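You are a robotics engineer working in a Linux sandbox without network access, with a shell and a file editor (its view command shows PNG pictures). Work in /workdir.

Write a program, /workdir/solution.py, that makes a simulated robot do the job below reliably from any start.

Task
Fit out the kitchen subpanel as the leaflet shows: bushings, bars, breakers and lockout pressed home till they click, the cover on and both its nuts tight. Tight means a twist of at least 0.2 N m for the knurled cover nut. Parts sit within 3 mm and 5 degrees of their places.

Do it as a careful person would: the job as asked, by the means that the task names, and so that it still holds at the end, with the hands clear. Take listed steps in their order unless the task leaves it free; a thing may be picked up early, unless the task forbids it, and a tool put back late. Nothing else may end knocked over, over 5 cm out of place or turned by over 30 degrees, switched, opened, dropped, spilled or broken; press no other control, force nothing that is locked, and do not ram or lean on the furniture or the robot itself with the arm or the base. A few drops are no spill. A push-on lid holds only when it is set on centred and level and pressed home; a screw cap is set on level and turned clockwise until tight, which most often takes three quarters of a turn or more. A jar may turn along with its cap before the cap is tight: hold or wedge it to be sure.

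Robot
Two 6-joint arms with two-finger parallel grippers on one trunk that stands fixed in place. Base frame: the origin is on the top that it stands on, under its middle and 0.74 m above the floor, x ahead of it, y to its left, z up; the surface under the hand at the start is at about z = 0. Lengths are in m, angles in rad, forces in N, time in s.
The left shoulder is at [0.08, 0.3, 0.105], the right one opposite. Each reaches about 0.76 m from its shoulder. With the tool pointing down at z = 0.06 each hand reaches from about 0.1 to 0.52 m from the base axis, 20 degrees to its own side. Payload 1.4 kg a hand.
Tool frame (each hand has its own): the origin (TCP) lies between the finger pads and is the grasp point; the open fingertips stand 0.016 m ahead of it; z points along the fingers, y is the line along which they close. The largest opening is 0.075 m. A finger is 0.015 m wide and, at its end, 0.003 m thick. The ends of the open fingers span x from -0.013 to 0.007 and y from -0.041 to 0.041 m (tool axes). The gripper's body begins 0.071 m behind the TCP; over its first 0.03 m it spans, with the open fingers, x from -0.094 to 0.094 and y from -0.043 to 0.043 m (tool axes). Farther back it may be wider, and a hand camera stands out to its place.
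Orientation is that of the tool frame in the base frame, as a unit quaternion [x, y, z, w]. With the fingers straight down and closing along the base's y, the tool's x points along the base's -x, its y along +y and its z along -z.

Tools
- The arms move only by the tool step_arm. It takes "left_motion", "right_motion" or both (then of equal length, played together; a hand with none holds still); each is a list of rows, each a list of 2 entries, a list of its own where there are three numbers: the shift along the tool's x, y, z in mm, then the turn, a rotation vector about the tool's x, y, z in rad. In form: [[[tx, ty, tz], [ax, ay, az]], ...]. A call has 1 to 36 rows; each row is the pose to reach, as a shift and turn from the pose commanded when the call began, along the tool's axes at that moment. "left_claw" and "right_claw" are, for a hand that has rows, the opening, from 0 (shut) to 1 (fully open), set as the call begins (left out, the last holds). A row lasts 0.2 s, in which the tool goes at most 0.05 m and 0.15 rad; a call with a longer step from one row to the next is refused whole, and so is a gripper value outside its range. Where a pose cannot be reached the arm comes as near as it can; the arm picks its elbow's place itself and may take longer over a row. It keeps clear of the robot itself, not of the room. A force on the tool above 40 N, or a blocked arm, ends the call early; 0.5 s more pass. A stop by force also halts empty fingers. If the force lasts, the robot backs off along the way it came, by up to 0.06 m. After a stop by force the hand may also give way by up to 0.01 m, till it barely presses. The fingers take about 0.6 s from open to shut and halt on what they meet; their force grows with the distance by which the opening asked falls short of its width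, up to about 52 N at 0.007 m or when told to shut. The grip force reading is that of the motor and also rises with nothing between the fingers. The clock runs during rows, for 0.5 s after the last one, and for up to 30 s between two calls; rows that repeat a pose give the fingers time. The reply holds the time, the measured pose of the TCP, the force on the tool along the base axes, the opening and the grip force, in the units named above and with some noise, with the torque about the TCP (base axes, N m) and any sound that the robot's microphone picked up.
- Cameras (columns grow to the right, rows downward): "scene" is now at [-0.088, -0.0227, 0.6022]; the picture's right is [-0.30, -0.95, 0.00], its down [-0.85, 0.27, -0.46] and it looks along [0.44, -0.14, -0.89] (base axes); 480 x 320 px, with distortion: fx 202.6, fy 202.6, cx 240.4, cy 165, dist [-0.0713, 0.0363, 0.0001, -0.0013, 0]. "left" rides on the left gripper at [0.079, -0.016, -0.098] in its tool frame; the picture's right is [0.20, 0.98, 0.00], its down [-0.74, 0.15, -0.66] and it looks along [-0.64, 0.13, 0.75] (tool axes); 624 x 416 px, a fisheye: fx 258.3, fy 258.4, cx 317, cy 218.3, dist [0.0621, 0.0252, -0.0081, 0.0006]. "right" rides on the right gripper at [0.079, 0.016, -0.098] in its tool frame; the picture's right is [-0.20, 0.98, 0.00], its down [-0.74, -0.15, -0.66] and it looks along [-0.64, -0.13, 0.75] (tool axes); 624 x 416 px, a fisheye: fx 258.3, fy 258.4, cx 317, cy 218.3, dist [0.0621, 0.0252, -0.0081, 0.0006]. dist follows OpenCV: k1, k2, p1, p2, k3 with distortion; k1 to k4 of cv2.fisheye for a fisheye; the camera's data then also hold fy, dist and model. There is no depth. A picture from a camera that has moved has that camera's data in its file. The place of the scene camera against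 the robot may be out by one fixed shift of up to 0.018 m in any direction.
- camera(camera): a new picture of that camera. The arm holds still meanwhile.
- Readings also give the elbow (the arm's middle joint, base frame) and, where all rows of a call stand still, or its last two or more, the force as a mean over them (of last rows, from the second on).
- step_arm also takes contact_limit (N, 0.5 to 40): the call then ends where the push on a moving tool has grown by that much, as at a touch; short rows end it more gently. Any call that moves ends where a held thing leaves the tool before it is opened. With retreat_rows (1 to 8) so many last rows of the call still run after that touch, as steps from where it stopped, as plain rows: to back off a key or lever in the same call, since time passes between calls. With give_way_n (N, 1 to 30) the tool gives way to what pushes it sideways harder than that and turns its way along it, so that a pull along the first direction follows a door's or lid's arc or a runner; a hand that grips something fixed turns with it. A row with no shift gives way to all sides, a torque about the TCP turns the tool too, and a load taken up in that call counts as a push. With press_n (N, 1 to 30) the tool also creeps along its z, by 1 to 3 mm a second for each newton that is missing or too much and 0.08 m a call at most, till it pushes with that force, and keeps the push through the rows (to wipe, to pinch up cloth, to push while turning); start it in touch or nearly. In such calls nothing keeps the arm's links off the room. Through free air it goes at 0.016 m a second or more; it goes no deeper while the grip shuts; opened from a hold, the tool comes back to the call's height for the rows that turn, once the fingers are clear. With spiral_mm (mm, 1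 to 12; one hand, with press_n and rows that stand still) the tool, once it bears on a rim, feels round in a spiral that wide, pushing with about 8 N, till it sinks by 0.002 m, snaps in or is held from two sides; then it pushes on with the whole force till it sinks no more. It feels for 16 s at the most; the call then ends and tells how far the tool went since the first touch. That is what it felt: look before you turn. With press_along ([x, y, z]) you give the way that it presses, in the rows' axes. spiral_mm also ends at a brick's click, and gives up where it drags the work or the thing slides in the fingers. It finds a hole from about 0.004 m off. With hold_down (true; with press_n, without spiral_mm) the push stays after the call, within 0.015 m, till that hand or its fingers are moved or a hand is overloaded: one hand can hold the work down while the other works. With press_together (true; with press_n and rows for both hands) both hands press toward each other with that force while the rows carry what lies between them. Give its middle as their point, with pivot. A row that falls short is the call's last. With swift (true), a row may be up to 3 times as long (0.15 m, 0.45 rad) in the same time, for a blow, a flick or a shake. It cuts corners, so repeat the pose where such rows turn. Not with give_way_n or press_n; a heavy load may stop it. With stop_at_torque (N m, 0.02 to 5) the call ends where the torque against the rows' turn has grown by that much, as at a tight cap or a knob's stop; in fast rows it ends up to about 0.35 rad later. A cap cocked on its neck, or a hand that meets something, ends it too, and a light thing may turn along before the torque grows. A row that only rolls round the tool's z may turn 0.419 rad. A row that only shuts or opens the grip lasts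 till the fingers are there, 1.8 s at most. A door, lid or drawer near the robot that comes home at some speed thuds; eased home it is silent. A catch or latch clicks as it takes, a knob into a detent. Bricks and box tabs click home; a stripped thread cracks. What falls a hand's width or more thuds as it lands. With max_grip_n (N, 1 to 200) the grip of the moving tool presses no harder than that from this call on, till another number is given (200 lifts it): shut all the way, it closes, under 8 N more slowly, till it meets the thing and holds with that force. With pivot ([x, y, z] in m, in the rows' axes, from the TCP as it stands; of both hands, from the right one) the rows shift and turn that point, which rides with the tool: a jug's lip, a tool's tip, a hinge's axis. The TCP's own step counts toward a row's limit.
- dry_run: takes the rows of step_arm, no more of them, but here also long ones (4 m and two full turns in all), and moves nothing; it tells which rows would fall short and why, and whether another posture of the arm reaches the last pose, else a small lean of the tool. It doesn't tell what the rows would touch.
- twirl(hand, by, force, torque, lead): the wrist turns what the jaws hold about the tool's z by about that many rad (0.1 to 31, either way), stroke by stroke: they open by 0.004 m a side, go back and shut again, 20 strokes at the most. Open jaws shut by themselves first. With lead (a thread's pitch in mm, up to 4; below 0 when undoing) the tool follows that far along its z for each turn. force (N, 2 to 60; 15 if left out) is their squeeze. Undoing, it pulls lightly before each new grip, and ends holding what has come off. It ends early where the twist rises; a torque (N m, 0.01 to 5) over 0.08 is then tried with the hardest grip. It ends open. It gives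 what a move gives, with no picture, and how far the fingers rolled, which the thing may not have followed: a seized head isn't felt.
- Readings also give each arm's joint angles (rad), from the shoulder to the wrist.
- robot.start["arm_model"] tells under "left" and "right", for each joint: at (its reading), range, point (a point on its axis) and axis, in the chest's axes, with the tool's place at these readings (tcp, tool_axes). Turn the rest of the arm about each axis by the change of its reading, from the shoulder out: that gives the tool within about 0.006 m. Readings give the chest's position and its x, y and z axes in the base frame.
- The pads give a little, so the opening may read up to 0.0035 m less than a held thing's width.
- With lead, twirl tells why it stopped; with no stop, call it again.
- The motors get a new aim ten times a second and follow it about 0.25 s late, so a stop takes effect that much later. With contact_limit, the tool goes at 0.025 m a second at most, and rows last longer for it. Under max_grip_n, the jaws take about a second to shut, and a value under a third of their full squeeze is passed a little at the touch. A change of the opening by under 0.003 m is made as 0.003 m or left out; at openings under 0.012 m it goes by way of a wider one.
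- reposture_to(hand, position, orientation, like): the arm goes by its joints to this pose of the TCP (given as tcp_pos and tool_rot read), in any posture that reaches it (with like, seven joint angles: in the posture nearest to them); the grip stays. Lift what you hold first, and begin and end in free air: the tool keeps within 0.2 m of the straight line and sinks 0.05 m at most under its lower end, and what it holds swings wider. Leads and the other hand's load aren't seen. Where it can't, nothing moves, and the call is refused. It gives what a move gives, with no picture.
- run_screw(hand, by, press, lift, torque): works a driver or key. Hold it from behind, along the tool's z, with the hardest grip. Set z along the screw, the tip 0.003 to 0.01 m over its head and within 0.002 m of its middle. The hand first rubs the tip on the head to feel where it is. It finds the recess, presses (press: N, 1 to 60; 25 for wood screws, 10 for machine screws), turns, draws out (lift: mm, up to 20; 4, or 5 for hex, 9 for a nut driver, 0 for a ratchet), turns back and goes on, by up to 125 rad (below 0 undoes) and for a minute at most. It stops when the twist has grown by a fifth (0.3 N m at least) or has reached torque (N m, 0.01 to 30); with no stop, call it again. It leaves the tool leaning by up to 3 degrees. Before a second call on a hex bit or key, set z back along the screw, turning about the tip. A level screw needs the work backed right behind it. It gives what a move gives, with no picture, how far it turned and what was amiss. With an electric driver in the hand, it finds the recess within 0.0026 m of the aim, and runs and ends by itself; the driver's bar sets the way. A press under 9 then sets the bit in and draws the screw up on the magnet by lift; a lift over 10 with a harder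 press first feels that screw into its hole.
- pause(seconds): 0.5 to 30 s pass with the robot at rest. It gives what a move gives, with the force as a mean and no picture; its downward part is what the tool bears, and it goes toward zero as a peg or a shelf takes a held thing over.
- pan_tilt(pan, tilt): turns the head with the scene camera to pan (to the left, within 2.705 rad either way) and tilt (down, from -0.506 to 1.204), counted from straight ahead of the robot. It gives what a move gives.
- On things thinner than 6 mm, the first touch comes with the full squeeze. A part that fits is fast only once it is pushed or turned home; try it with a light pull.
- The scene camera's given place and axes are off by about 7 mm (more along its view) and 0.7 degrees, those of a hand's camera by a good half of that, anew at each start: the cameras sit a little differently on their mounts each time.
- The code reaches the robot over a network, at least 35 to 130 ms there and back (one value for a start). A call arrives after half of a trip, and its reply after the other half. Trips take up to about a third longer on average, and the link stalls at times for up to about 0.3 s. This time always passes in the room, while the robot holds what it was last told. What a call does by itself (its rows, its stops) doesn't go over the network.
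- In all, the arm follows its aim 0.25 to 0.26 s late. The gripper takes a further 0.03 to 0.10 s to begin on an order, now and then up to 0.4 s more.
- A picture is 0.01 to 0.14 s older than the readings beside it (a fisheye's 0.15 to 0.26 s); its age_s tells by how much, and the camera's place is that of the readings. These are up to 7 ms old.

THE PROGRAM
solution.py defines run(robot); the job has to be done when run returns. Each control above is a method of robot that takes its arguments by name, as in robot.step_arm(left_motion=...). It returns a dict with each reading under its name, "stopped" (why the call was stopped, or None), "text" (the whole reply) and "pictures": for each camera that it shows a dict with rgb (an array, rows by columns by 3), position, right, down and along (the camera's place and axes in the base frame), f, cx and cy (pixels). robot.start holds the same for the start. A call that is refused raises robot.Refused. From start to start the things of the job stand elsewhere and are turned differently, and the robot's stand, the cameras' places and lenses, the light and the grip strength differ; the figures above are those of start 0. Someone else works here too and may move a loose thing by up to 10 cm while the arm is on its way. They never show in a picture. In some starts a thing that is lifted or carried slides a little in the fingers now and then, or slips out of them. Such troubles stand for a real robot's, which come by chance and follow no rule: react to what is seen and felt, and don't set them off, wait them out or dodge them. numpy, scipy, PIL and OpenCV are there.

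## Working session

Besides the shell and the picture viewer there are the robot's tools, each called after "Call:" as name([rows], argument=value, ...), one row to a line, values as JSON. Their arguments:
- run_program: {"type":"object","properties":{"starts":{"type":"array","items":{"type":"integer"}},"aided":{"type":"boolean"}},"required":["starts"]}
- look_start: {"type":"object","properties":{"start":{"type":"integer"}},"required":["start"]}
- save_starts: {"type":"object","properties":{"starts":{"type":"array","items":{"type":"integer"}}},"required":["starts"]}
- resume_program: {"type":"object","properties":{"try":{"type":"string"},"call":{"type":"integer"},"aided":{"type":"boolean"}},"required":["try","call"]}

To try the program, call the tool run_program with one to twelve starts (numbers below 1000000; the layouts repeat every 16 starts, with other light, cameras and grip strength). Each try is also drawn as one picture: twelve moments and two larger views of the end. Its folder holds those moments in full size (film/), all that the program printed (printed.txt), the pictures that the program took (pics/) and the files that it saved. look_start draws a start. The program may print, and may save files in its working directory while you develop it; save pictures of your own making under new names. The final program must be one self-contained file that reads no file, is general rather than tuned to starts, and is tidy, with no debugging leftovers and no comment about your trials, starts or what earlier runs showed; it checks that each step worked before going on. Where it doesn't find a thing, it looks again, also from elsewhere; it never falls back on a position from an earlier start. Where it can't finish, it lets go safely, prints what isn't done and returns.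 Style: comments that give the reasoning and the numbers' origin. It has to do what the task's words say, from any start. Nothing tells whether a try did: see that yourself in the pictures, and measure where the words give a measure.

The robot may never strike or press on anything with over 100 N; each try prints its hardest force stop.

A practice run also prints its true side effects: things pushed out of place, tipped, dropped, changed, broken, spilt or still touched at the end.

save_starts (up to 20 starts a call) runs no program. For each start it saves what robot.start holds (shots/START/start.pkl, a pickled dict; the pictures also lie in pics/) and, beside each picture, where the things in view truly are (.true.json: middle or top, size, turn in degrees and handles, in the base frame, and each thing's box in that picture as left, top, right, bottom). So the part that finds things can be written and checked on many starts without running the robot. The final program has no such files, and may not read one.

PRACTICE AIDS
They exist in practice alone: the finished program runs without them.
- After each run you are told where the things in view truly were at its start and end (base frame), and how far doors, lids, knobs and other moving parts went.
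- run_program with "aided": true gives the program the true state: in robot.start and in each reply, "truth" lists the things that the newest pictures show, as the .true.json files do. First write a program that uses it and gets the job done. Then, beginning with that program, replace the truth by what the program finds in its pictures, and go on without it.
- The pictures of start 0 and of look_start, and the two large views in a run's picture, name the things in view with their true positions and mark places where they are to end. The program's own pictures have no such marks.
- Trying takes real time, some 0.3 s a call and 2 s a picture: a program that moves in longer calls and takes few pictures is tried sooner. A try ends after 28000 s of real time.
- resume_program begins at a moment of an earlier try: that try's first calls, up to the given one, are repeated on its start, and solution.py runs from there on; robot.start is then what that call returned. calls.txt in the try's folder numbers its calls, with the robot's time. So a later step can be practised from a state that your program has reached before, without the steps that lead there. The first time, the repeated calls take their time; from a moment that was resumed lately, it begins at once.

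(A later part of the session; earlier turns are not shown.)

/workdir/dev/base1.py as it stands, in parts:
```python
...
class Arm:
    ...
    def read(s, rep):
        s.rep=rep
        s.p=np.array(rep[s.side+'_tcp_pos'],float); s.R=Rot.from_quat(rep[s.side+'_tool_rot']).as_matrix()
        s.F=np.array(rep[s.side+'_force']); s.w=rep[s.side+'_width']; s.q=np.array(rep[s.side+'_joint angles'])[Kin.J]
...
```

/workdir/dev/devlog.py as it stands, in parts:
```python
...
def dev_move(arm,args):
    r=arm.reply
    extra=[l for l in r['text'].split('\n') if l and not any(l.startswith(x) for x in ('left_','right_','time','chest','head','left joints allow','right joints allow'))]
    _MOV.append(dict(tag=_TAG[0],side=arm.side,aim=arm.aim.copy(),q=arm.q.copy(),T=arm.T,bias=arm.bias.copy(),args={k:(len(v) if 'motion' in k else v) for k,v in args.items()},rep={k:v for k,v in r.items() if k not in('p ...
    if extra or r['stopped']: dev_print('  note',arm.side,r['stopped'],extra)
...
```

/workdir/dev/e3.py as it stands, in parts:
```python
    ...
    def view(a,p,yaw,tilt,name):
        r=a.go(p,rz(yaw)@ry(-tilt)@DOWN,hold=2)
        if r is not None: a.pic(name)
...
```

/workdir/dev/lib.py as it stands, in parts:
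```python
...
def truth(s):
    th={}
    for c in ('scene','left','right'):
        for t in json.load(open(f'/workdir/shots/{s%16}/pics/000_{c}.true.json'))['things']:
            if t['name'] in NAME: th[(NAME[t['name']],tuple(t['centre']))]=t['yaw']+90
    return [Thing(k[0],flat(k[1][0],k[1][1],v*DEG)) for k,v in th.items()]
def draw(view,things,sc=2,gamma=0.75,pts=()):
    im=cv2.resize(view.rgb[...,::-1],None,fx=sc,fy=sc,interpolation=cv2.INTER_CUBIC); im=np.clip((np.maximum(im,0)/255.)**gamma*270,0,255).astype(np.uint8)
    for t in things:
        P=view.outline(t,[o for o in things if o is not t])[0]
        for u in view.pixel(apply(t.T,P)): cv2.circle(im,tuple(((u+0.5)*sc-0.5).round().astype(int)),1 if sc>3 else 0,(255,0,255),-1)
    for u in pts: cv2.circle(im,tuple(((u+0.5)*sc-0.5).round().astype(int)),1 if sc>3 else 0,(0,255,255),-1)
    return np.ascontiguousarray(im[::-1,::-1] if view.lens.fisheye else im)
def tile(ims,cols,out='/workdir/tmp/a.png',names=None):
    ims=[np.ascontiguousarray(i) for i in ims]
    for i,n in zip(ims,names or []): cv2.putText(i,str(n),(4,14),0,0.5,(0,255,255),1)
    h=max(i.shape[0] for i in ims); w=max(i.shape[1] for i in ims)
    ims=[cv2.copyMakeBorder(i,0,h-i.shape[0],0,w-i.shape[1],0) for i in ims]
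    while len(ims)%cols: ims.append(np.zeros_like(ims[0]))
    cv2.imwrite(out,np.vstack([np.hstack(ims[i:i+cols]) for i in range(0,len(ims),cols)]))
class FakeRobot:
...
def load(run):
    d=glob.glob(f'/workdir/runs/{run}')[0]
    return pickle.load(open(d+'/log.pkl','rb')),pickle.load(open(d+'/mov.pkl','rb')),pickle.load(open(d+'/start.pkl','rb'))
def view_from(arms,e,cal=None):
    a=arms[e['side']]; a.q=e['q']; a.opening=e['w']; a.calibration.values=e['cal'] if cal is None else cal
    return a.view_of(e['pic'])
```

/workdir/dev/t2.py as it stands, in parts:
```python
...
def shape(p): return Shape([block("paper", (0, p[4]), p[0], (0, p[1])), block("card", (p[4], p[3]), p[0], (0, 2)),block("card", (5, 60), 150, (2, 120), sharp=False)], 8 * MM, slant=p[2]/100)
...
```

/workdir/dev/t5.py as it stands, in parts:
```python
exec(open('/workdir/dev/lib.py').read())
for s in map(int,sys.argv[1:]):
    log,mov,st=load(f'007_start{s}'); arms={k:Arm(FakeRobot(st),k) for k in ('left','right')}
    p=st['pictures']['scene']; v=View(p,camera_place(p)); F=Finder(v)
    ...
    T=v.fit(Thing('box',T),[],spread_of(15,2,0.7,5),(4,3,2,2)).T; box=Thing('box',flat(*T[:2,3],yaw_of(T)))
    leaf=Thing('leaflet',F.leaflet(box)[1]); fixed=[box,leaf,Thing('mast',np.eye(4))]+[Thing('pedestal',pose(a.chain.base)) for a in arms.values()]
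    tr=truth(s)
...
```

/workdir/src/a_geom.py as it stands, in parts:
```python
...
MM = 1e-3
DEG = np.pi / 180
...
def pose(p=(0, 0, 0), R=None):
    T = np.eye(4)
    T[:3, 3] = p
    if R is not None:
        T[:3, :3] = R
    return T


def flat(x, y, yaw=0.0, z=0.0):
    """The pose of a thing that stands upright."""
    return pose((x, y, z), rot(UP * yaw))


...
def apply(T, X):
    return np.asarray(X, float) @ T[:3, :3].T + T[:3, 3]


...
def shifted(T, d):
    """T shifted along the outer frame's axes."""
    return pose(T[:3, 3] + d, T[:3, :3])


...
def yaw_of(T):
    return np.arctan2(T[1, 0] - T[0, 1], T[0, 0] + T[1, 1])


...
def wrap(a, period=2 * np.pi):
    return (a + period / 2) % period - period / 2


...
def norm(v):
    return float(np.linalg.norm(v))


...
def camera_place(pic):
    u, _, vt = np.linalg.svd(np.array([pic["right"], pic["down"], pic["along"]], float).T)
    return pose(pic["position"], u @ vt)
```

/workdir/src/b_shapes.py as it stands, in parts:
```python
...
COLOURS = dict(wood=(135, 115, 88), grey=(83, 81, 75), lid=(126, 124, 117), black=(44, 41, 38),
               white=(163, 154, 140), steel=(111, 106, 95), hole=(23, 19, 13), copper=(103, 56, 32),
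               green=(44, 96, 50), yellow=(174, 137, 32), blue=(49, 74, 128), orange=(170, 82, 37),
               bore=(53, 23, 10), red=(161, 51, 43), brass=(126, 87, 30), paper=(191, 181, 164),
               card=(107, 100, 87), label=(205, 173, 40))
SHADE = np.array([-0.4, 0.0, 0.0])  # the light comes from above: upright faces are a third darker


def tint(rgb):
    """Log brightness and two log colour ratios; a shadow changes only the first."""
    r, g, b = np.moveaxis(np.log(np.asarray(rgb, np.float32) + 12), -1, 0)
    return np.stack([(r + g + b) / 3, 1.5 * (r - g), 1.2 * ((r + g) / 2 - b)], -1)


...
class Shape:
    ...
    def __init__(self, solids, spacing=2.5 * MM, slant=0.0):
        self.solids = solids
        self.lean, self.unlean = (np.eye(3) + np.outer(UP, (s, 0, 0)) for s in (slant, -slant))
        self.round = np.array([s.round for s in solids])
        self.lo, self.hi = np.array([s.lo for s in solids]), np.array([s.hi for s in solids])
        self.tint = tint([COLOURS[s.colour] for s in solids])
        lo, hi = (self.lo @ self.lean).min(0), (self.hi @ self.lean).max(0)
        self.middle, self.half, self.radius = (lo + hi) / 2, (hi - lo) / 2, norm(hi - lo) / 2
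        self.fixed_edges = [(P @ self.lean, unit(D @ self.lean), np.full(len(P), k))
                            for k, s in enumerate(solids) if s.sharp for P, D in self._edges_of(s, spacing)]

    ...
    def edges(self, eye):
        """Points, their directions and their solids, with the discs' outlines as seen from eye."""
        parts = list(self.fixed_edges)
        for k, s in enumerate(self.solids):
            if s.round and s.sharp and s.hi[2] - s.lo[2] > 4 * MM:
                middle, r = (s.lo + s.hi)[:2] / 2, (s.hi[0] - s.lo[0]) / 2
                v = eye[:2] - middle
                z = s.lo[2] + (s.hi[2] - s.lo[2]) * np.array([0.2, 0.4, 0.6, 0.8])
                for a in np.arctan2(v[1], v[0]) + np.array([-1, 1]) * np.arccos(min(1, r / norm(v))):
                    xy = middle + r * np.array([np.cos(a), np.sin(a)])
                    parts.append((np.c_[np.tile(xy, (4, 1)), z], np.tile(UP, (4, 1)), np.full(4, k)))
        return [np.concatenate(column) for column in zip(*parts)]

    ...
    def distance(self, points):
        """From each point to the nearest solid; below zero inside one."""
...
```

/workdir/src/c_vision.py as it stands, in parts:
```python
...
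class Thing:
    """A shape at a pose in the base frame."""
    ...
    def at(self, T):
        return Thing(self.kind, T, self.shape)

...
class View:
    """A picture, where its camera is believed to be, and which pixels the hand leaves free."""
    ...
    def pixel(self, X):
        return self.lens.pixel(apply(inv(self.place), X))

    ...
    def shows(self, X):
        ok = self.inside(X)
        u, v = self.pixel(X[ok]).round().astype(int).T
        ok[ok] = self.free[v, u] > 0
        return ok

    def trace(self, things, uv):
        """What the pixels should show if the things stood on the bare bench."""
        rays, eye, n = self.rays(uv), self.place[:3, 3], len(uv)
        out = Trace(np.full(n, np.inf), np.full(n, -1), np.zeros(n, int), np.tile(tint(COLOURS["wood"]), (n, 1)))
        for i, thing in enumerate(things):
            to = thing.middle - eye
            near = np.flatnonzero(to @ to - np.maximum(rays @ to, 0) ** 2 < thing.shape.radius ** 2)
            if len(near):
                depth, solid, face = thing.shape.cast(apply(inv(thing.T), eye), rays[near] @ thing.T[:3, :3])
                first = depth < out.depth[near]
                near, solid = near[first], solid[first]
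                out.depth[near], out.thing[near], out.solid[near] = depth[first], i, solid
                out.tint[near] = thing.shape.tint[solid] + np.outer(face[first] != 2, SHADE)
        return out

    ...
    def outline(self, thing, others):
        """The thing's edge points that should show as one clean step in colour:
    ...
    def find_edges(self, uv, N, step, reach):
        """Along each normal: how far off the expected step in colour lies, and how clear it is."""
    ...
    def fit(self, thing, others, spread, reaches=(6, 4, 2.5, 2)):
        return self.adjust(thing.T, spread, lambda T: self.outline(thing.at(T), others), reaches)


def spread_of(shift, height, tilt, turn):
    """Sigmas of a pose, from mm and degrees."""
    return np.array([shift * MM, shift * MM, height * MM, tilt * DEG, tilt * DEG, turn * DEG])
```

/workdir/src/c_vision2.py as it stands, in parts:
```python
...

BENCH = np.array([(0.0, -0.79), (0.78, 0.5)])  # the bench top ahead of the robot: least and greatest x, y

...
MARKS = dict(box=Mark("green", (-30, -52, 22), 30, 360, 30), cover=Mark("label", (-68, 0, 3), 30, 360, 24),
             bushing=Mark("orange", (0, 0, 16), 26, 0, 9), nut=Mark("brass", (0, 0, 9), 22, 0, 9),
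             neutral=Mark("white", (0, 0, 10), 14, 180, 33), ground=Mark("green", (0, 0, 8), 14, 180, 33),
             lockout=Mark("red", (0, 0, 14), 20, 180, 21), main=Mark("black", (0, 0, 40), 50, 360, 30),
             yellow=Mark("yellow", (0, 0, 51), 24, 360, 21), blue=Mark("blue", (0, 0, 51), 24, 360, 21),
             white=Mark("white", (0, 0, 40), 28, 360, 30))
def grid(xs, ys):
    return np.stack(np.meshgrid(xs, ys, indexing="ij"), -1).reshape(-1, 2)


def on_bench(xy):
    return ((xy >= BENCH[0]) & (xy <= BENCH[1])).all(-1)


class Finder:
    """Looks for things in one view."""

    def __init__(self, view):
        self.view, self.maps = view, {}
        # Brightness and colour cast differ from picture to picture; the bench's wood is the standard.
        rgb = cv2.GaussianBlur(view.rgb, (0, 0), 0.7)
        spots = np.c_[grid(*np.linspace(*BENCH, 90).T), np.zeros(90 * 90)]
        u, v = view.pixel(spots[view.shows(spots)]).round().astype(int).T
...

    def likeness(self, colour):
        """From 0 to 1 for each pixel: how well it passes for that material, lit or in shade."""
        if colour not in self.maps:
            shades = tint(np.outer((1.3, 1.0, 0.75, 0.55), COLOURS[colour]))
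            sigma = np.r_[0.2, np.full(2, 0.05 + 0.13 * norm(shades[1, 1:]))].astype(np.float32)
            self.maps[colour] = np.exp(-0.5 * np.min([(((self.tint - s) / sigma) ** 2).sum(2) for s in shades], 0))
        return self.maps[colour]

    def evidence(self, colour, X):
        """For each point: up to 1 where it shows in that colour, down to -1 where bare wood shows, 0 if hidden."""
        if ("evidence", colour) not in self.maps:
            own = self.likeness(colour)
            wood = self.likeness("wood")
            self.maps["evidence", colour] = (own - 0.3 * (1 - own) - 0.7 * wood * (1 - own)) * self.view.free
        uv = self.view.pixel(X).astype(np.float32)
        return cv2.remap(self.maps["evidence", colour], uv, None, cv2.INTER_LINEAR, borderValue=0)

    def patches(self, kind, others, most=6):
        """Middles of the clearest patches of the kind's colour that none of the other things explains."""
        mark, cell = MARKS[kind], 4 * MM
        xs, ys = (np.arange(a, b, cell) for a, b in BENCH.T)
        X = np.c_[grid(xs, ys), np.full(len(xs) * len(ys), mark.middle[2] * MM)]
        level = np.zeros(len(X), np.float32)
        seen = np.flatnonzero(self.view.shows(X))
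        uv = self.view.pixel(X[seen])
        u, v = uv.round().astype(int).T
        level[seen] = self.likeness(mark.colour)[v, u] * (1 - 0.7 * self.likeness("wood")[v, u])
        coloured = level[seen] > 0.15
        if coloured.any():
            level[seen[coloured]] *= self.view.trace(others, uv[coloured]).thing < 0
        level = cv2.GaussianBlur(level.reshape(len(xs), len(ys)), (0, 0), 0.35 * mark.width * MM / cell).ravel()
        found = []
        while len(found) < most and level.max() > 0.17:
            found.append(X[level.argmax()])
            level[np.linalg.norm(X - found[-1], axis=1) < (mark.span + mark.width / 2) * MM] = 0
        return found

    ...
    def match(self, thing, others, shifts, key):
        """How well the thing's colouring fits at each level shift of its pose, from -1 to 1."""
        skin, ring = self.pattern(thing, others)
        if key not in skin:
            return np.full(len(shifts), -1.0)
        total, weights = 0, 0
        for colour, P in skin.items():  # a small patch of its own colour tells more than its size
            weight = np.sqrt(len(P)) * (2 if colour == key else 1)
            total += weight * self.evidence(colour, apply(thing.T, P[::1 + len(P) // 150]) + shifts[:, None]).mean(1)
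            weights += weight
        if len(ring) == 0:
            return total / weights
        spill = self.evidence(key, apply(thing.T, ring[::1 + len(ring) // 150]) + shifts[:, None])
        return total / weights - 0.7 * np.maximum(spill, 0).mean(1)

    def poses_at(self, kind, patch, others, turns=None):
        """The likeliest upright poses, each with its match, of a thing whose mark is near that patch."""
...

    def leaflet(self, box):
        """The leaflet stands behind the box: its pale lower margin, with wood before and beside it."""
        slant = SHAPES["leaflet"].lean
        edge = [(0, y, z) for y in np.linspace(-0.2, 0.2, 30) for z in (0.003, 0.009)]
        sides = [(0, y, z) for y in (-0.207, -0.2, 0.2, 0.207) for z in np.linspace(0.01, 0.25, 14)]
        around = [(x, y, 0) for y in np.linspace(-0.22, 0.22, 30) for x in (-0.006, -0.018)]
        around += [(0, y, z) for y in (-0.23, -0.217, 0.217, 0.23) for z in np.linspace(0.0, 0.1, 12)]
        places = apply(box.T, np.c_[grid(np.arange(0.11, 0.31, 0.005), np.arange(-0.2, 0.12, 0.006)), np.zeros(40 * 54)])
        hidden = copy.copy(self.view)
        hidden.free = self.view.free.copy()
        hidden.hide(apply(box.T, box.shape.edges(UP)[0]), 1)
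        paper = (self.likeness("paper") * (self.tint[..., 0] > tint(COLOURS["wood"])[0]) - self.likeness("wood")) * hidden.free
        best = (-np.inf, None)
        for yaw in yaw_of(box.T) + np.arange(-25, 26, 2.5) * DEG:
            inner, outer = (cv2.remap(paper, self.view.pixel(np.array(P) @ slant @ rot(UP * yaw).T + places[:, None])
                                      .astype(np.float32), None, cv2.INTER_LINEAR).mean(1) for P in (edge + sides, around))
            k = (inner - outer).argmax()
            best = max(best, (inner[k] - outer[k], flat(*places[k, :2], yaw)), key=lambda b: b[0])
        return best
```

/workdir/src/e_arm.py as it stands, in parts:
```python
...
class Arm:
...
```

```bash
cd /workdir && cat > dev/mkset.py <<'EOF'
# builds a labelled set of views: (View, fixed things, loose things at fitted poses)
exec(open('/workdir/dev/lib.py').read())
out=[]
for s in (3,6,7,12):
    log,mov,st=load(f'007_start{s}'); arms={k:Arm(FakeRobot(st),k) for k in ('left','right')}
    p=st['pictures']['scene']; v=View(p,camera_place(p)); F=Finder(v)
    sc,T=max((c for patch in F.patches('box',[],3) for c in F.poses_at('box',patch,[],np.arange(-36,37,6)*DEG)),key=lambda c:c[0])
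    T=v.fit(Thing('box',T),[],spread_of(15,2,0.7,5),(4,3,2,2)).T; box=Thing('box',flat(*T[:2,3],yaw_of(T)))
    leaf=Thing('leaflet',F.leaflet(box)[1]); fixed=[box,leaf,Thing('mast',np.eye(4))]+[Thing('pedestal',pose(a.chain.base)) for a in arms.values()]
    tr=truth(s)
    for i,e in enumerate(log):
        if e['name']!='survey' or (s==3 and e['side']=='left'): continue
        v=view_from(arms,e)
        vis=[t for t in tr if len(v.outline(t,fixed)[0])>40 and norm(t.T[:3,3]-v.place[:3,3])<0.45]
        best=(-1,None)
        for d in grid(np.arange(-0.036,0.037,0.008),np.arange(-0.036,0.037,0.008)):
            sc=0
            for t in vis[:5]:
                t=t.at(shifted(t.T,np.r_[d,0])); P,N,step,w=v.outline(t,[])
                if len(P)>10: off,cl=v.find_edges(v.pixel(apply(t.T,P)),N,step,4); sc+=np.mean(cl*np.exp(-off**2/18))
            best=max(best,(sc,d),key=lambda b:b[0])
        th=[t.at(shifted(t.T,np.r_[best[1],0])) for t in tr]; sh={}
        for rep in range(2):
            for t in th:
                f=v.fit(t,fixed+[o for o in th if o is not t],spread_of(8,4,1,3),(8,5,3,2)); sh[id(t)]=(f.share,f.count)
                if f.share>0.45 and f.count>30: t.T=f.T
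        print(s,i,best[1],[(t.kind[:3],round(sh[id(t)][0],2)) for t in th if sh[id(t)][1]>40 and norm(t.T[:3,3]-v.place[:3,3])<0.45])
        out.append(dict(s=s,i=i,side=e['side'],pic=e['pic'],place=v.place,free=v.free,fixed=[(t.kind,t.T) for t in fixed],loose=[(t.kind,t.T,sh[id(t)]) for t in th]))
pickle.dump(out,open('/workdir/tmp/set.pkl','wb'))
EOF
python dev/mkset.py 2>&1 | cut -c1-220
```

```text
3 4 [-0.012  0.02 ] [('bus', 0.97), ('bus', 0.95), ('bus', 0.93), ('bus', 0.93), ('mai', 0.97), ('yel', 0.94), ('blu', 0.92), ('blu', 0.86)]
3 5 [-0.012  0.02 ] [('bus', 0.84), ('bus', 0.9), ('bus', 0.79), ('mai', 0.94), ('yel', 0.9), ('blu', 0.99), ('yel', 0.88), ('yel', 0.91), ('blu', 0.76)]
3 6 [-0.012  0.02 ] [('mai', 0.78), ('yel', 0.98), ('whi', 0.64), ('yel', 0.88), ('yel', 0.99)]
3 7 [-0.012  0.02 ] [('mai', 0.73), ('yel', 0.68), ('blu', 0.97), ('whi', 0.69), ('yel', 0.89), ('yel', 0.92), ('blu', 0.83)]
3 8 [-0.012  0.02 ] [('bus', 0.99), ('bus', 0.91), ('bus', 0.98), ('mai', 0.52), ('yel', 0.78), ('blu', 0.96), ('whi', 0.67), ('yel', 0.93), ('yel', 0.97), ('blu', 0.99)]
6 4 [-0.036  0.012] [('cov', 0.98), ('bus', 0.91), ('bus', 0.98), ('bus', 0.91), ('mai', 0.78)]
6 5 [-0.036  0.012] [('bus', 0.91), ('bus', 0.84), ('bus', 0.9), ('neu', 0.89), ('mai', 0.67), ('yel', 0.86), ('blu', 0.91), ('yel', 0.87), ('yel', 0.81), ('blu', 0.86)]
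6 6 [-0.036  0.012] [('mai', 0.42), ('yel', 0.82), ('blu', 0.87), ('whi', 0.68), ('yel', 0.83), ('yel', 0.92), ('blu', 0.82)]
6 7 [-0.036  0.012] [('bus', 0.85), ('bus', 0.86), ('bus', 0.93), ('mai', 0.93), ('yel', 0.83), ('blu', 0.58), ('whi', 0.71), ('yel', 0.87), ('yel', 0.86), ('blu', 0.86)]
6 8 [-0.036  0.012] [('bus', 0.92), ('bus', 0.93), ('bus', 0.93), ('bus', 0.91), ('mai', 0.91), ('yel', 0.82), ('blu', 0.68), ('whi', 0.61), ('yel', 0.82), ('blu', 0.87)]
6 13 [-0.036  0.02 ] [('neu', 0.83), ('nut', 1.0), ('nut', 0.99)]
6 14 [-0.036  0.02 ] [('neu', 0.75), ('nut', 0.95), ('nut', 1.0)]
6 15 [-0.036  0.036] [('neu', 0.83), ('gro', 0.63), ('nut', 0.97)]
6 16 [-0.036  0.004] [('cov', 0.15), ('gro', 0.96)]
7 4 [-0.012  0.012] [('bus', 0.94), ('bus', 0.91), ('bus', 0.95), ('bus', 0.87), ('mai', 0.82), ('yel', 0.82), ('blu', 0.85), ('blu', 0.87)]
7 5 [-0.012  0.012] [('bus', 0.85), ('bus', 0.84), ('mai', 0.81), ('yel', 0.9), ('blu', 0.62), ('yel', 0.74), ('yel', 0.82), ('blu', 0.75)]
7 6 [-0.012  0.012] [('mai', 0.86), ('yel', 0.91), ('whi', 0.66), ('yel', 0.72), ('yel', 0.69), ('blu', 0.59)]
7 7 [-0.012  0.012] [('bus', 0.89), ('bus', 0.79), ('mai', 0.84), ('yel', 0.77), ('whi', 0.65), ('yel', 0.9), ('yel', 0.7), ('blu', 0.89)]
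7 8 [-0.012  0.012] [('bus', 0.93), ('bus', 1.0), ('bus', 0.92), ('mai', 0.85), ('yel', 0.71), ('blu', 0.87), ('whi', 0.63), ('yel', 0.89), ('yel', 0.8), ('blu', 0.96)]
7 13 [-0.02   0.012] [('neu', 0.65), ('gro', 0.98), ('nut', 1.0), ('nut', 0.97)]
7 14 [-0.02  0.02] [('neu', 0.81), ('gro', 0.8), ('nut', 0.97), ('nut', 0.97)]
7 15 [-0.028  0.02 ] [('cov', 1.0), ('neu', 0.75), ('gro', 0.97), ('nut', 0.93)]
7 16 [-0.028  0.02 ] [('cov', 0.99), ('neu', 0.95)]
12 4 [-0.012 -0.012] [('bus', 0.86), ('bus', 0.83), ('bus', 0.86), ('mai', 0.79), ('blu', 0.89), ('blu', 0.85)]
12 5 [-0.012 -0.012] [('bus', 0.81), ('bus', 0.97), ('mai', 0.81), ('yel', 0.88), ('blu', 0.86), ('yel', 0.79), ('yel', 0.88), ('blu', 0.81)]
12 6 [-0.012 -0.02 ] [('bus', 0.91), ('mai', 0.91), ('yel', 0.98), ('blu', 0.87), ('whi', 0.54), ('yel', 0.74), ('yel', 0.99), ('blu', 0.93)]
12 7 [-0.012 -0.02 ] [('bus', 0.99), ('mai', 0.82), ('yel', 0.77), ('blu', 0.86), ('yel', 0.94), ('yel', 0.88), ('blu', 0.62)]
12 8 [-0.012 -0.012] [('bus', 0.93), ('bus', 0.9), ('bus', 0.89), ('mai', 0.9), ('yel', 0.63), ('blu', 0.7), ('whi', 0.69), ('yel', 0.86), ('blu', 0.72)]
12 13 [-0.004 -0.02 ] [('neu', 0.7), ('gro', 0.77), ('nut', 0.25)]
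12 14 [-0.012 -0.012] [('gro', 0.89), ('nut', 0.96)]
12 15 [-0.012 -0.012] [('cov', 1.0), ('neu', 0.83), ('gro', 0.81), ('nut', 0.99), ('nut', 0.29)]
12 16 [-0.036 -0.004] [('cov', 0.32), ('neu', 0.89), ('gro', 0.92)]
```

```bash
cd /workdir && cat >> dev/lib.py <<'EOF'
def labelled():
    for e in pickle.load(open('/workdir/tmp/set.pkl','rb')):
        v=View(e['pic'],e['place']); v.free=e['free']
        loose=[]
        for k,T,sh in e['loose']:
            t=Thing(k,T); t.sh=sh; loose.append(t)
        yield e,v,[Thing(k,T) for k,T in e['fixed']],loose
EOF
cat > dev/t6.py <<'EOF'
exec(open('/workdir/dev/lib.py').read())
from collections import defaultdict
D=defaultdict(lambda:defaultdict(list))
for e,v,fixed,loose in labelled():
    F=Finder(v); things=fixed[:1]+loose
    uv=grid(np.arange(0,624),np.arange(0,416)); h=v.trace(things+fixed[1:],uv.astype(float))
    top=np.zeros(len(uv),int)
    for i,t in enumerate(things):
        if i and not(t.sh[0]>0.55 and t.sh[1]>40 and norm(t.T[:3,3]-v.place[:3,3])<0.45): continue
        for k,s in enumerate(t.shape.solids):
            for face in (0,1):
                m=(h.thing==i)&(h.solid==k)&((np.abs(h.tint-t.shape.tint[k]).sum(1)<0.01)==bool(face))
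                m=cv2.erode(np.uint8(m.reshape(624,416).T)*v.free,np.ones((3,3)))>0
                if m.sum()>15: D[(s.colour,t.kind if s.colour in('white','black','green') else '',face)][(e['s'],e['side'][0])].append(F.tint[m][::1+m.sum()//200])
    X=apply(np.eye(4),np.c_[grid(*np.linspace(*BENCH+[(0.02,0.03),(-0.04,-0.05)],60).T),np.zeros(3600)]); X=X[v.shows(X)]; uv=v.pixel(X); uv=uv[v.trace(things+fixed[1:],uv).thing<0].round().astype(int)
    D[('wood','',1)][(e['s'],e['side'][0])].append(F.tint[uv[:,1],uv[:,0]])
pickle.dump({k:{c:np.vstack(a) for c,a in d.items()} for k,d in D.items()},open('/workdir/tmp/col.pkl','wb'))
for k in sorted(D):
    if k[0] in('hole','bore','card'): continue
    a=np.vstack([np.vstack(x) for x in D[k].values()]); meds=np.array([np.median(np.vstack(x),axis=0) for x in D[k].values()])
    print(f"{k[0]:7s}{k[1]:8s}{k[2]} ref {tint(COLOURS[k[0]]).round(2)} med {np.median(a,axis=0).round(2)} 10% {np.percentile(a,10,axis=0).round(2)} 90% {np.percentile(a,90,axis=0).round(2)} camera range {np.ptp(meds,axis=0).round(2)} {len(meds)}")
EOF
python dev/t6.py
```

```text
black  blue    0 ref [3.97 0.08 0.1 ] med [3.73 0.15 0.23] 10% [ 3.51 -0.08 -0.3 ] 90% [4.18 0.19 0.3 ] camera range [0.21 0.04 0.06] 4
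black  blue    1 ref [3.97 0.08 0.1 ] med [3.95 0.06 0.07] 10% [ 3.73  0.   -0.06] 90% [4.14 0.09 0.13] camera range [0.2  0.04 0.07] 4
black  box     0 ref [3.97 0.08 0.1 ] med [3.68 0.07 0.11] 10% [3.17 0.02 0.05] 90% [4.18 0.31 0.29] camera range [0.51 0.07 0.08] 7
black  box     1 ref [3.97 0.08 0.1 ] med [3.86 0.07 0.11] 10% [3.41 0.04 0.07] 90% [4.16 0.15 0.18] camera range [0.43 0.05 0.1 ] 7
black  cover   0 ref [3.97 0.08 0.1 ] med [3.99 0.05 0.1 ] 10% [3.95 0.02 0.08] 90% [4.05 0.09 0.13] camera range [0. 0. 0.] 1
black  cover   1 ref [3.97 0.08 0.1 ] med [4.2  0.06 0.09] 10% [4.14 0.03 0.08] 90% [4.24 0.08 0.11] camera range [0. 0. 0.] 1
black  main    0 ref [3.97 0.08 0.1 ] med [3.61 0.11 0.12] 10% [3.4  0.05 0.05] 90% [3.89 0.18 0.28] camera range [0.15 0.04 0.06] 4
black  main    1 ref [3.97 0.08 0.1 ] med [3.96 0.07 0.11] 10% [3.74 0.04 0.07] 90% [4.14 0.1  0.14] camera range [0.11 0.03 0.03] 4
black  white   0 ref [3.97 0.08 0.1 ] med [3.99 0.07 0.12] 10% [3.78 0.05 0.1 ] 90% [4.31 0.12 0.17] camera range [0.17 0.04 0.07] 3
black  white   1 ref [3.97 0.08 0.1 ] med [4.09 0.09 0.11] 10% [3.96 0.05 0.08] 90% [4.25 0.14 0.16] camera range [0. 0. 0.] 1
black  yellow  0 ref [3.97 0.08 0.1 ] med [3.75 0.17 0.27] 10% [3.54 0.12 0.18] 90% [4.02 0.32 0.83] camera range [0.13 0.04 0.08] 4
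black  yellow  1 ref [3.97 0.08 0.1 ] med [3.96 0.11 0.18] 10% [3.78 0.07 0.11] 90% [4.15 0.2  0.4 ] camera range [0.12 0.04 0.08] 4
blue           0 ref [ 4.5  -0.52 -0.79] med [ 4.21 -0.53 -0.83] 10% [ 4.   -0.69 -0.95] 90% [ 4.47 -0.3  -0.61] camera range [0.26 0.08 0.06] 4
blue           1 ref [ 4.5  -0.52 -0.79] med [ 4.47 -0.48 -0.78] 10% [ 4.27 -0.59 -0.87] 90% [ 4.9  -0.09 -0.25] camera range [0.16 0.06 0.04] 4
brass          0 ref [4.42 0.5  1.23] med [4.08 0.54 1.33] 10% [3.93 0.49 1.11] 90% [4.17 0.59 1.53] camera range [0.02 0.04 0.13] 3
brass          1 ref [4.42 0.5  1.23] med [4.61 0.42 1.05] 10% [4.55 0.39 0.96] 90% [4.66 0.45 1.15] camera range [0.03 0.04 0.09] 3
copper         1 ref [4.25 0.79 0.84] med [4.02 0.75 0.8 ] 10% [3.38 0.09 0.13] 90% [4.35 0.82 0.92] camera range [0.83 0.67 0.7 ] 7
green  box     0 ref [ 4.28 -0.99  0.27] med [ 4.16 -0.98  0.25] 10% [ 3.94 -1.1   0.21] 90% [ 4.52 -0.72  0.29] camera range [0.31 1.05 0.17] 6
green  box     1 ref [ 4.28 -0.99  0.27] med [ 4.38 -0.92  0.25] 10% [ 4.14 -1.05  0.19] 90% [ 4.54 -0.51  0.28] camera range [0.3  0.54 0.04] 6
green  ground  0 ref [ 4.28 -0.99  0.27] med [ 4.04 -0.86  0.38] 10% [ 3.79 -1.03  0.32] 90% [ 4.23 -0.62  0.44] camera range [0.16 0.18 0.09] 3
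grey           0 ref [4.52 0.03 0.09] med [4.5  0.04 0.11] 10% [4.08 0.01 0.07] 90% [4.76 0.11 0.2 ] camera range [0.18 0.07 0.09] 7
grey           1 ref [4.52 0.03 0.09] med [4.55 0.03 0.09] 10% [3.87 0.01 0.06] 90% [4.87 0.09 0.18] camera range [0.53 0.04 0.07] 7
label          1 ref [4.85 0.24 1.62] med [4.89 0.18 1.51] 10% [4.68 0.17 1.32] 90% [4.93 0.21 1.61] camera range [0. 0. 0.] 1
lid            1 ref [4.9  0.02 0.07] med [4.96 0.03 0.09] 10% [4.76 0.02 0.07] 90% [5.01 0.06 0.13] camera range [0.15 0.03 0.05] 3
orange         0 ref [4.55 0.99 1.18] med [4.14 1.02 1.24] 10% [4.01 0.89 1.01] 90% [4.35 1.07 1.4 ] camera range [0.04 0.04 0.14] 4
orange         1 ref [4.55 0.99 1.18] med [4.63 0.92 1.14] 10% [4.42 0.87 1.03] 90% [4.72 0.99 1.23] camera range [0.05 0.02 0.04] 4
steel          0 ref [4.75 0.06 0.14] med [4.39 0.11 0.29] 10% [ 4.11 -0.02  0.21] 90% [4.64 0.15 0.43] camera range [0.33 0.06 0.17] 4
steel          1 ref [4.75 0.06 0.14] med [4.76 0.06 0.13] 10% [4.42 0.03 0.06] 90% [4.89 0.1  0.18] camera range [0.26 0.03 0.05] 7
white  box     0 ref [5.1  0.08 0.14] med [4.79 0.06 0.12] 10% [4.32 0.04 0.09] 90% [5.1  0.08 0.16] camera range [1.52 0.03 0.08] 7
white  box     1 ref [5.1  0.08 0.14] med [5.   0.06 0.14] 10% [4.4  0.04 0.1 ] 90% [5.18 0.08 0.17] camera range [0.67 0.07 0.1 ] 7
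white  cover   1 ref [5.1  0.08 0.14] med [5.12 0.07 0.17] 10% [4.88 0.04 0.13] 90% [5.33 0.09 0.2 ] camera range [0.28 0.03 0.03] 3
white  neutral 0 ref [5.1  0.08 0.14] med [5.08 0.08 0.15] 10% [4.87 0.06 0.12] 90% [5.26 0.12 0.2 ] camera range [0.17 0.04 0.05] 4
white  neutral 1 ref [5.1  0.08 0.14] med [5.09 0.06 0.12] 10% [4.76 0.05 0.11] 90% [5.18 0.08 0.16] camera range [0. 0. 0.] 1
white  white   0 ref [5.1  0.08 0.14] med [5.03 0.08 0.15] 10% [4.82 0.06 0.12] 90% [5.17 0.1  0.19] camera range [0.19 0.02 0.04] 4
white  white   1 ref [5.1  0.08 0.14] med [5.18 0.06 0.12] 10% [4.99 0.04 0.11] 90% [5.29 0.13 0.16] camera range [0.07 0.02 0.01] 4
wood           0 ref [4.81 0.22 0.37] med [4.42 0.2  0.39] 10% [3.73 0.13 0.26] 90% [4.79 0.26 0.46] camera range [0.77 0.06 0.09] 7
wood           1 ref [4.81 0.22 0.37] med [4.78 0.21 0.38] 10% [4.31 0.15 0.29] 90% [4.94 0.25 0.43] camera range [0.07 0.03 0.05] 7
yellow         0 ref [4.67 0.33 1.6 ] med [4.41 0.39 1.99] 10% [4.15 0.35 1.48] 90% [4.58 0.42 2.3 ] camera range [0.16 0.04 0.21] 4
yellow         1 ref [4.67 0.33 1.6 ] med [4.62 0.34 1.64] 10% [4.44 0.3  1.38] 90% [4.78 0.38 1.85] camera range [0.14 0.03 0.12] 4
```

```bash
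cd /workdir && python - <<'EOF'
p='src/c_vision2.py'; s=open(p).read()
a=s.index('    def likeness(self, colour):'); b=s.index('    def evidence(')
s=s[:a]+'''    def likeness(self, colour):
        """From 0 to 1 for each pixel: how well it passes for that material, lit or in shade.
        Saturation changes with the light far more than hue does."""
        if colour not in self.maps:
            level, a, b = tint(COLOURS[colour])
            strength = math.hypot(a, b)
            light, x, y = np.moveaxis(self.tint, -1, 0)
            darkest = level - (0.3 if colour in ("white", "paper") else 0.6)  # darker white would be grey
            off = ((light - np.clip(light, darkest, level + 0.3)) / 0.12) ** 2 \\
                + (((a * x + b * y) / strength - strength) / (0.05 + 0.19 * strength)) ** 2 \\
                + ((a * y - b * x) / strength / (0.05 + 0.06 * strength)) ** 2
            self.maps[colour] = np.float32(1 / (1 + (off / 3) ** 2))
        return self.maps[colour]

'''+s[b:]
s=s.replace('''    def patches(self, kind, others, most=6):''','''    def patches(self, kind, others, most=6, within=np.inf):''')
s=s.replace('''        seen = np.flatnonzero(self.view.shows(X))
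''','''        eye = self.view.place[:3, 3]
        behind = eye + (X - eye) * eye[2] / (eye[2] - X[0, 2])  # beyond the bench there is wall, as pale as a part
        seen = np.flatnonzero(self.view.shows(X) & on_bench(behind[:, :2]) & (np.linalg.norm(X - eye, axis=1) < within))
''')
s=s.replace("return total / weights - 0.7 * np.maximum(spill, 0).mean(1)","return total / weights - np.maximum(spill, 0).mean(1)")
s=s.replace("BENCH = np.array([(0.0, -0.79), (0.78, 0.5)])","BENCH = np.array([(0.0, -0.78), (0.75, 0.48)])")
s=s.replace('''    def leaflet(self, box):''','''    def agreement(self, thing, others):
        return self.match(thing, others, np.zeros((1, 3)), MARKS[thing.kind].colour)[0]

    def confirm(self, kind, T, others):
        """Fits the edges from a rough pose.  Returns a mark out of 1, the fit and the colouring's match."""
        fit = self.view.fit(Thing(kind, T), others, spread_of(6, 3, 1, 10), (7, 5, 3, 2, 2))
        match = self.agreement(Thing(kind, fit.T), others) if fit.count >= 30 else -1.0
        return (2 * fit.share + match) / 3, fit, match

    def search(self, kind, others, within=0.45):
        """The things of that kind that show, apart from the other things, the best first."""
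        found = []
        for patch in self.patches(kind, others, within=within):
            around = others + [thing for _, thing in found]
            tried = [self.confirm(kind, T, around) for match, T in self.poses_at(kind, patch, around) if match > 0.05]
            if tried and MARKS[kind].period == 360:  # its two ends differ only in detail
                tried.append(self.confirm(kind, max(tried, key=lambda t: t[0])[1].T @ flat(0, 0, np.pi), around))
            mark, fit, match = max(tried, key=lambda t: t[0], default=(0, None, 0))
            if tried: dev_candidate(self, kind, mark, fit, match, tried)  #DEV
            if mark > 0.55 and match > 0.25 and not overlap(Thing(kind, fit.T), around):
                found.append((mark, Thing(kind, fit.T)))
        return [thing for _, thing in sorted(found, key=lambda f: -f[0])]

    def leaflet(self, box):''')
s=s.replace('''class Finder:''','''def overlap(thing, others):
    """Whether the thing's core lies where another thing already is."""
    core = apply(thing.T, thing.shape.middle + np.outer((-0.6, -0.3, 0, 0.3, 0.6), thing.shape.half * (1, 1, 0)))
    return any(other.distance(core).min() < 2 * MM for other in others)


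class Finder:''')
open(p,'w').write(s)
p='src/b_shapes.py'; s=open(p).read()
s=s.replace("np.arccos(min(1, r / norm(v)))","np.arccos(r / max(r, norm(v)))")
s=s.replace("yellow=(174, 137, 32)","yellow=(170, 132, 27)")
open(p,'w').write(s)
EOF
echo "def dev_candidate(*a): pass" >> dev/lib.py; echo "def dev_candidate(*a): pass" >> dev/devlog.py
cat > dev/t7.py <<'EOF'
exec(open('/workdir/dev/lib.py').read())
from collections import defaultdict
good=defaultdict(list); bad=defaultdict(list); miss=[]; wrong=[]
def dev_candidate(F,kind,mark,fit,match,tried):
    near=min([t for t in loose if t.kind==kind],key=lambda t:norm(t.T[:2,3]-fit.T[:2,3]),default=None)
    ok=kind=='lockout' or (norm(near.T[:2,3]-fit.T[:2,3])<(0.008 if near.sh[0]>0.5 else 0.04) and abs(wrap(yaw_of(fit.T)-yaw_of(near.T),(MARKS[kind].period or 1e-3)*DEG))<0.1)
    (good if ok else bad)[kind].append((round(float(mark),2),round(fit.share,2),round(float(match),2),fit.count,e['s'],e['i']))
t0=time.time();n=0
for e,v,fixed,loose in labelled():
    F=Finder(v); found=[]; n+=1
    for kind in ('yellow','blue','bushing','lockout','ground','cover','white','main','neutral','nut'): found+=F.search(kind,fixed+found)
    for t in loose:
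        if t.sh[1]>60 and norm(t.T[:3,3]-v.place[:3,3])<0.4 and not any(f.kind==t.kind and norm(f.T[:2,3]-t.T[:2,3])<0.02 for f in found): miss.append((e['s'],e['i'],t.kind,round(t.sh[0],2),t.sh[1]))
    for f in found:
        if f.kind!='lockout' and not any(f.kind==t.kind and norm(f.T[:2,3]-t.T[:2,3])<(0.008 if t.sh[0]>0.5 else 0.04) and abs(wrap(yaw_of(f.T)-yaw_of(t.T),(MARKS[f.kind].period or 1e-3)*DEG))<0.1 for t in loose): wrong.append((e['s'],e['i'],f.kind))
for k in good: print(k,len(good[k]),'worst good',sorted(good[k])[:3],'\n     best bad',sorted(bad[k])[::-1][:3])
print('miss',miss); print('wrong',wrong); print((time.time()-t0)/n)
EOF
python dev/t7.py
```

```text
blue 50 worst good [(0.53, 0.5, 0.58, 185, 7, 6), (0.53, 0.55, 0.49, 77, 12, 7), (0.57, 0.58, 0.54, 221, 6, 7)] 
     best bad [(0.55, 0.65, 0.34, 34, 7, 13), (0.55, 0.58, 0.49, 133, 7, 8), (0.54, 0.56, 0.49, 170, 6, 7)]
bushing 74 worst good [(-0.33, 0.0, -1.0, 0, 3, 4), (-0.33, 0.0, -1.0, 0, 3, 5), (-0.33, 0.0, -1.0, 0, 3, 8)] 
     best bad []
main 20 worst good [(-0.33, 0.0, -1.0, 6, 6, 4), (0.5, 0.42, 0.66, 284, 6, 6), (0.57, 0.74, 0.24, 149, 3, 7)] 
     best bad [(0.48, 0.64, 0.16, 124, 7, 8), (0.46, 0.48, 0.41, 125, 7, 13), (0.41, 0.63, -0.04, 52, 6, 7)]
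yellow 69 worst good [(0.33, 1.0, -1.0, 13, 12, 7), (0.33, 1.0, -1.0, 58, 3, 6), (0.48, 0.63, 0.17, 120, 12, 8)] 
     best bad [(0.72, 0.85, 0.46, 202, 3, 7), (0.71, 0.84, 0.45, 209, 3, 6), (0.69, 0.96, 0.16, 77, 3, 4)]
lockout 40 worst good [(-0.33, 0.0, -1.0, 0, 3, 6), (-0.33, 0.0, -1.0, 0, 3, 7), (-0.33, 0.0, -1.0, 0, 7, 4)] 
     best bad []
white 18 worst good [(0.49, 0.58, 0.32, 99, 7, 7), (0.53, 0.61, 0.37, 103, 7, 8), (0.54, 0.52, 0.58, 128, 12, 6)] 
     best bad [(0.61, 0.47, 0.88, 70, 3, 7), (0.52, 0.39, 0.79, 97, 12, 8), (0.49, 0.43, 0.6, 56, 12, 7)]
neutral 13 worst good [(-0.33, 0.0, -1.0, 0, 6, 5), (-0.33, 0.0, -1.0, 0, 12, 13), (-0.33, 0.0, -1.0, 4, 7, 14)] 
     best bad [(0.81, 0.92, 0.58, 39, 3, 5), (0.79, 0.86, 0.64, 44, 6, 8), (0.71, 0.75, 0.63, 112, 6, 13)]
nut 35 worst good [(-0.33, 0.0, -1.0, 0, 6, 13), (-0.33, 0.0, -1.0, 0, 6, 13), (-0.33, 0.0, -1.0, 0, 6, 13)] 
     best bad [(0.87, 0.97, 0.66, 72, 12, 14), (0.86, 0.97, 0.63, 73, 6, 15), (0.7, 0.85, 0.4, 41, 6, 14)]
ground 12 worst good [(-0.33, 0.0, -1.0, 0, 6, 16), (-0.33, 0.0, -1.0, 0, 7, 15), (-0.33, 0.0, -1.0, 0, 12, 15)] 
     best bad [(0.69, 0.8, 0.47, 166, 6, 15), (0.66, 0.89, 0.21, 140, 7, 16), (0.66, 0.88, 0.22, 140, 7, 16)]
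cover 3 worst good [(0.46, 0.38, 0.64, 669, 12, 16), (0.94, 0.99, 0.83, 848, 12, 16), (0.95, 0.99, 0.88, 870, 7, 16)] 
     best bad [(0.42, 0.27, 0.71, 127, 7, 16), (0.16, 0.74, -1.0, 681, 7, 16)]
miss [(3, 4, 'yellow', 0.94, 77), (3, 5, 'main', 0.94, 144), (3, 7, 'main', 0.73, 149), (3, 7, 'blue', 0.97, 63), (3, 8, 'yellow', 0.97, 64), (6, 4, 'cover', 0.98, 153), (6, 6, 'main', 0.42, 284), (6, 8, 'blue', 0.87, 107), (6, 16, 'cover', 0.15, 540), (7, 7, 'white', 0.65, 106), (7, 15, 'cover', 1.0, 268), (7, 15, 'neutral', 0.75, 166), (12, 6, 'white', 0.54, 129), (12, 8, 'yellow', 0.63, 120), (12, 13, 'ground', 0.77, 93), (12, 14, 'ground', 0.89, 70), (12, 15, 'cover', 1.0, 282), (12, 15, 'neutral', 0.83, 163), (12, 16, 'ground', 0.92, 118)]
wrong [(3, 5, 'neutral'), (3, 7, 'white'), (6, 6, 'neutral'), (6, 7, 'yellow'), (6, 8, 'neutral'), (6, 14, 'nut'), (6, 15, 'ground'), (6, 15, 'nut'), (7, 16, 'nut'), (12, 5, 'neutral'), (12, 5, 'neutral'), (12, 6, 'neutral'), (12, 6, 'neutral'), (12, 13, 'neutral'), (12, 14, 'nut'), (12, 16, 'neutral')]
2.141915835440159
```

```bash
cd /workdir && python - <<'EOF'
p='src/b_shapes.py'; s=open(p).read()
s=s.replace('''SHADE = np.array([-0.4, 0.0, 0.0])  # the light comes from above: upright faces are a third darker
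''','''SHADE, WHITE_SHADE = 0.4, 0.12  # the light comes from above: upright faces are this much darker, in logs
''')
s=s.replace('''        self.tint = tint([COLOURS[s.colour] for s in solids])
''','''        self.tint = tint([COLOURS[s.colour] for s in solids])
        self.shade = np.outer([WHITE_SHADE if s.colour == "white" else SHADE for s in solids], (1, 0, 0))
''')
open(p,'w').write(s)
p='src/c_vision.py'; s=open(p).read()
s=s.replace("thing.shape.tint[solid] + np.outer(face[first] != 2, SHADE)","thing.shape.tint[solid] - thing.shape.shade[solid] * (face[first, None] != 2)")
open(p,'w').write(s)
EOF
cat > dev/t8.py <<'EOF'
exec(open('/workdir/dev/lib.py').read())
want=[tuple(map(int,a.split(','))) for a in sys.argv[1:]]; ims=[]
for e,v,fixed,loose in labelled():
    if (e['s'],e['i']) not in want: continue
    F=Finder(v); found=[]
    for kind in ('yellow','blue','bushing','lockout','ground','cover','white','main','neutral','nut'): found+=F.search(kind,fixed+found)
    im=draw(v,found+fixed[1:2],1.5)
    for f in found:
        u=(np.array([623,415])-v.pixel(f.middle))*1.5; cv2.putText(im,f.kind,tuple(u.astype(int)),0,0.45,(255,255,0),1)
    ims.append(im)
tile(ims,2,names=want)
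EOF
python dev/t8.py 3,5 3,7 6,7 7,15 12,5 12,16
```

```text
(no output)
```

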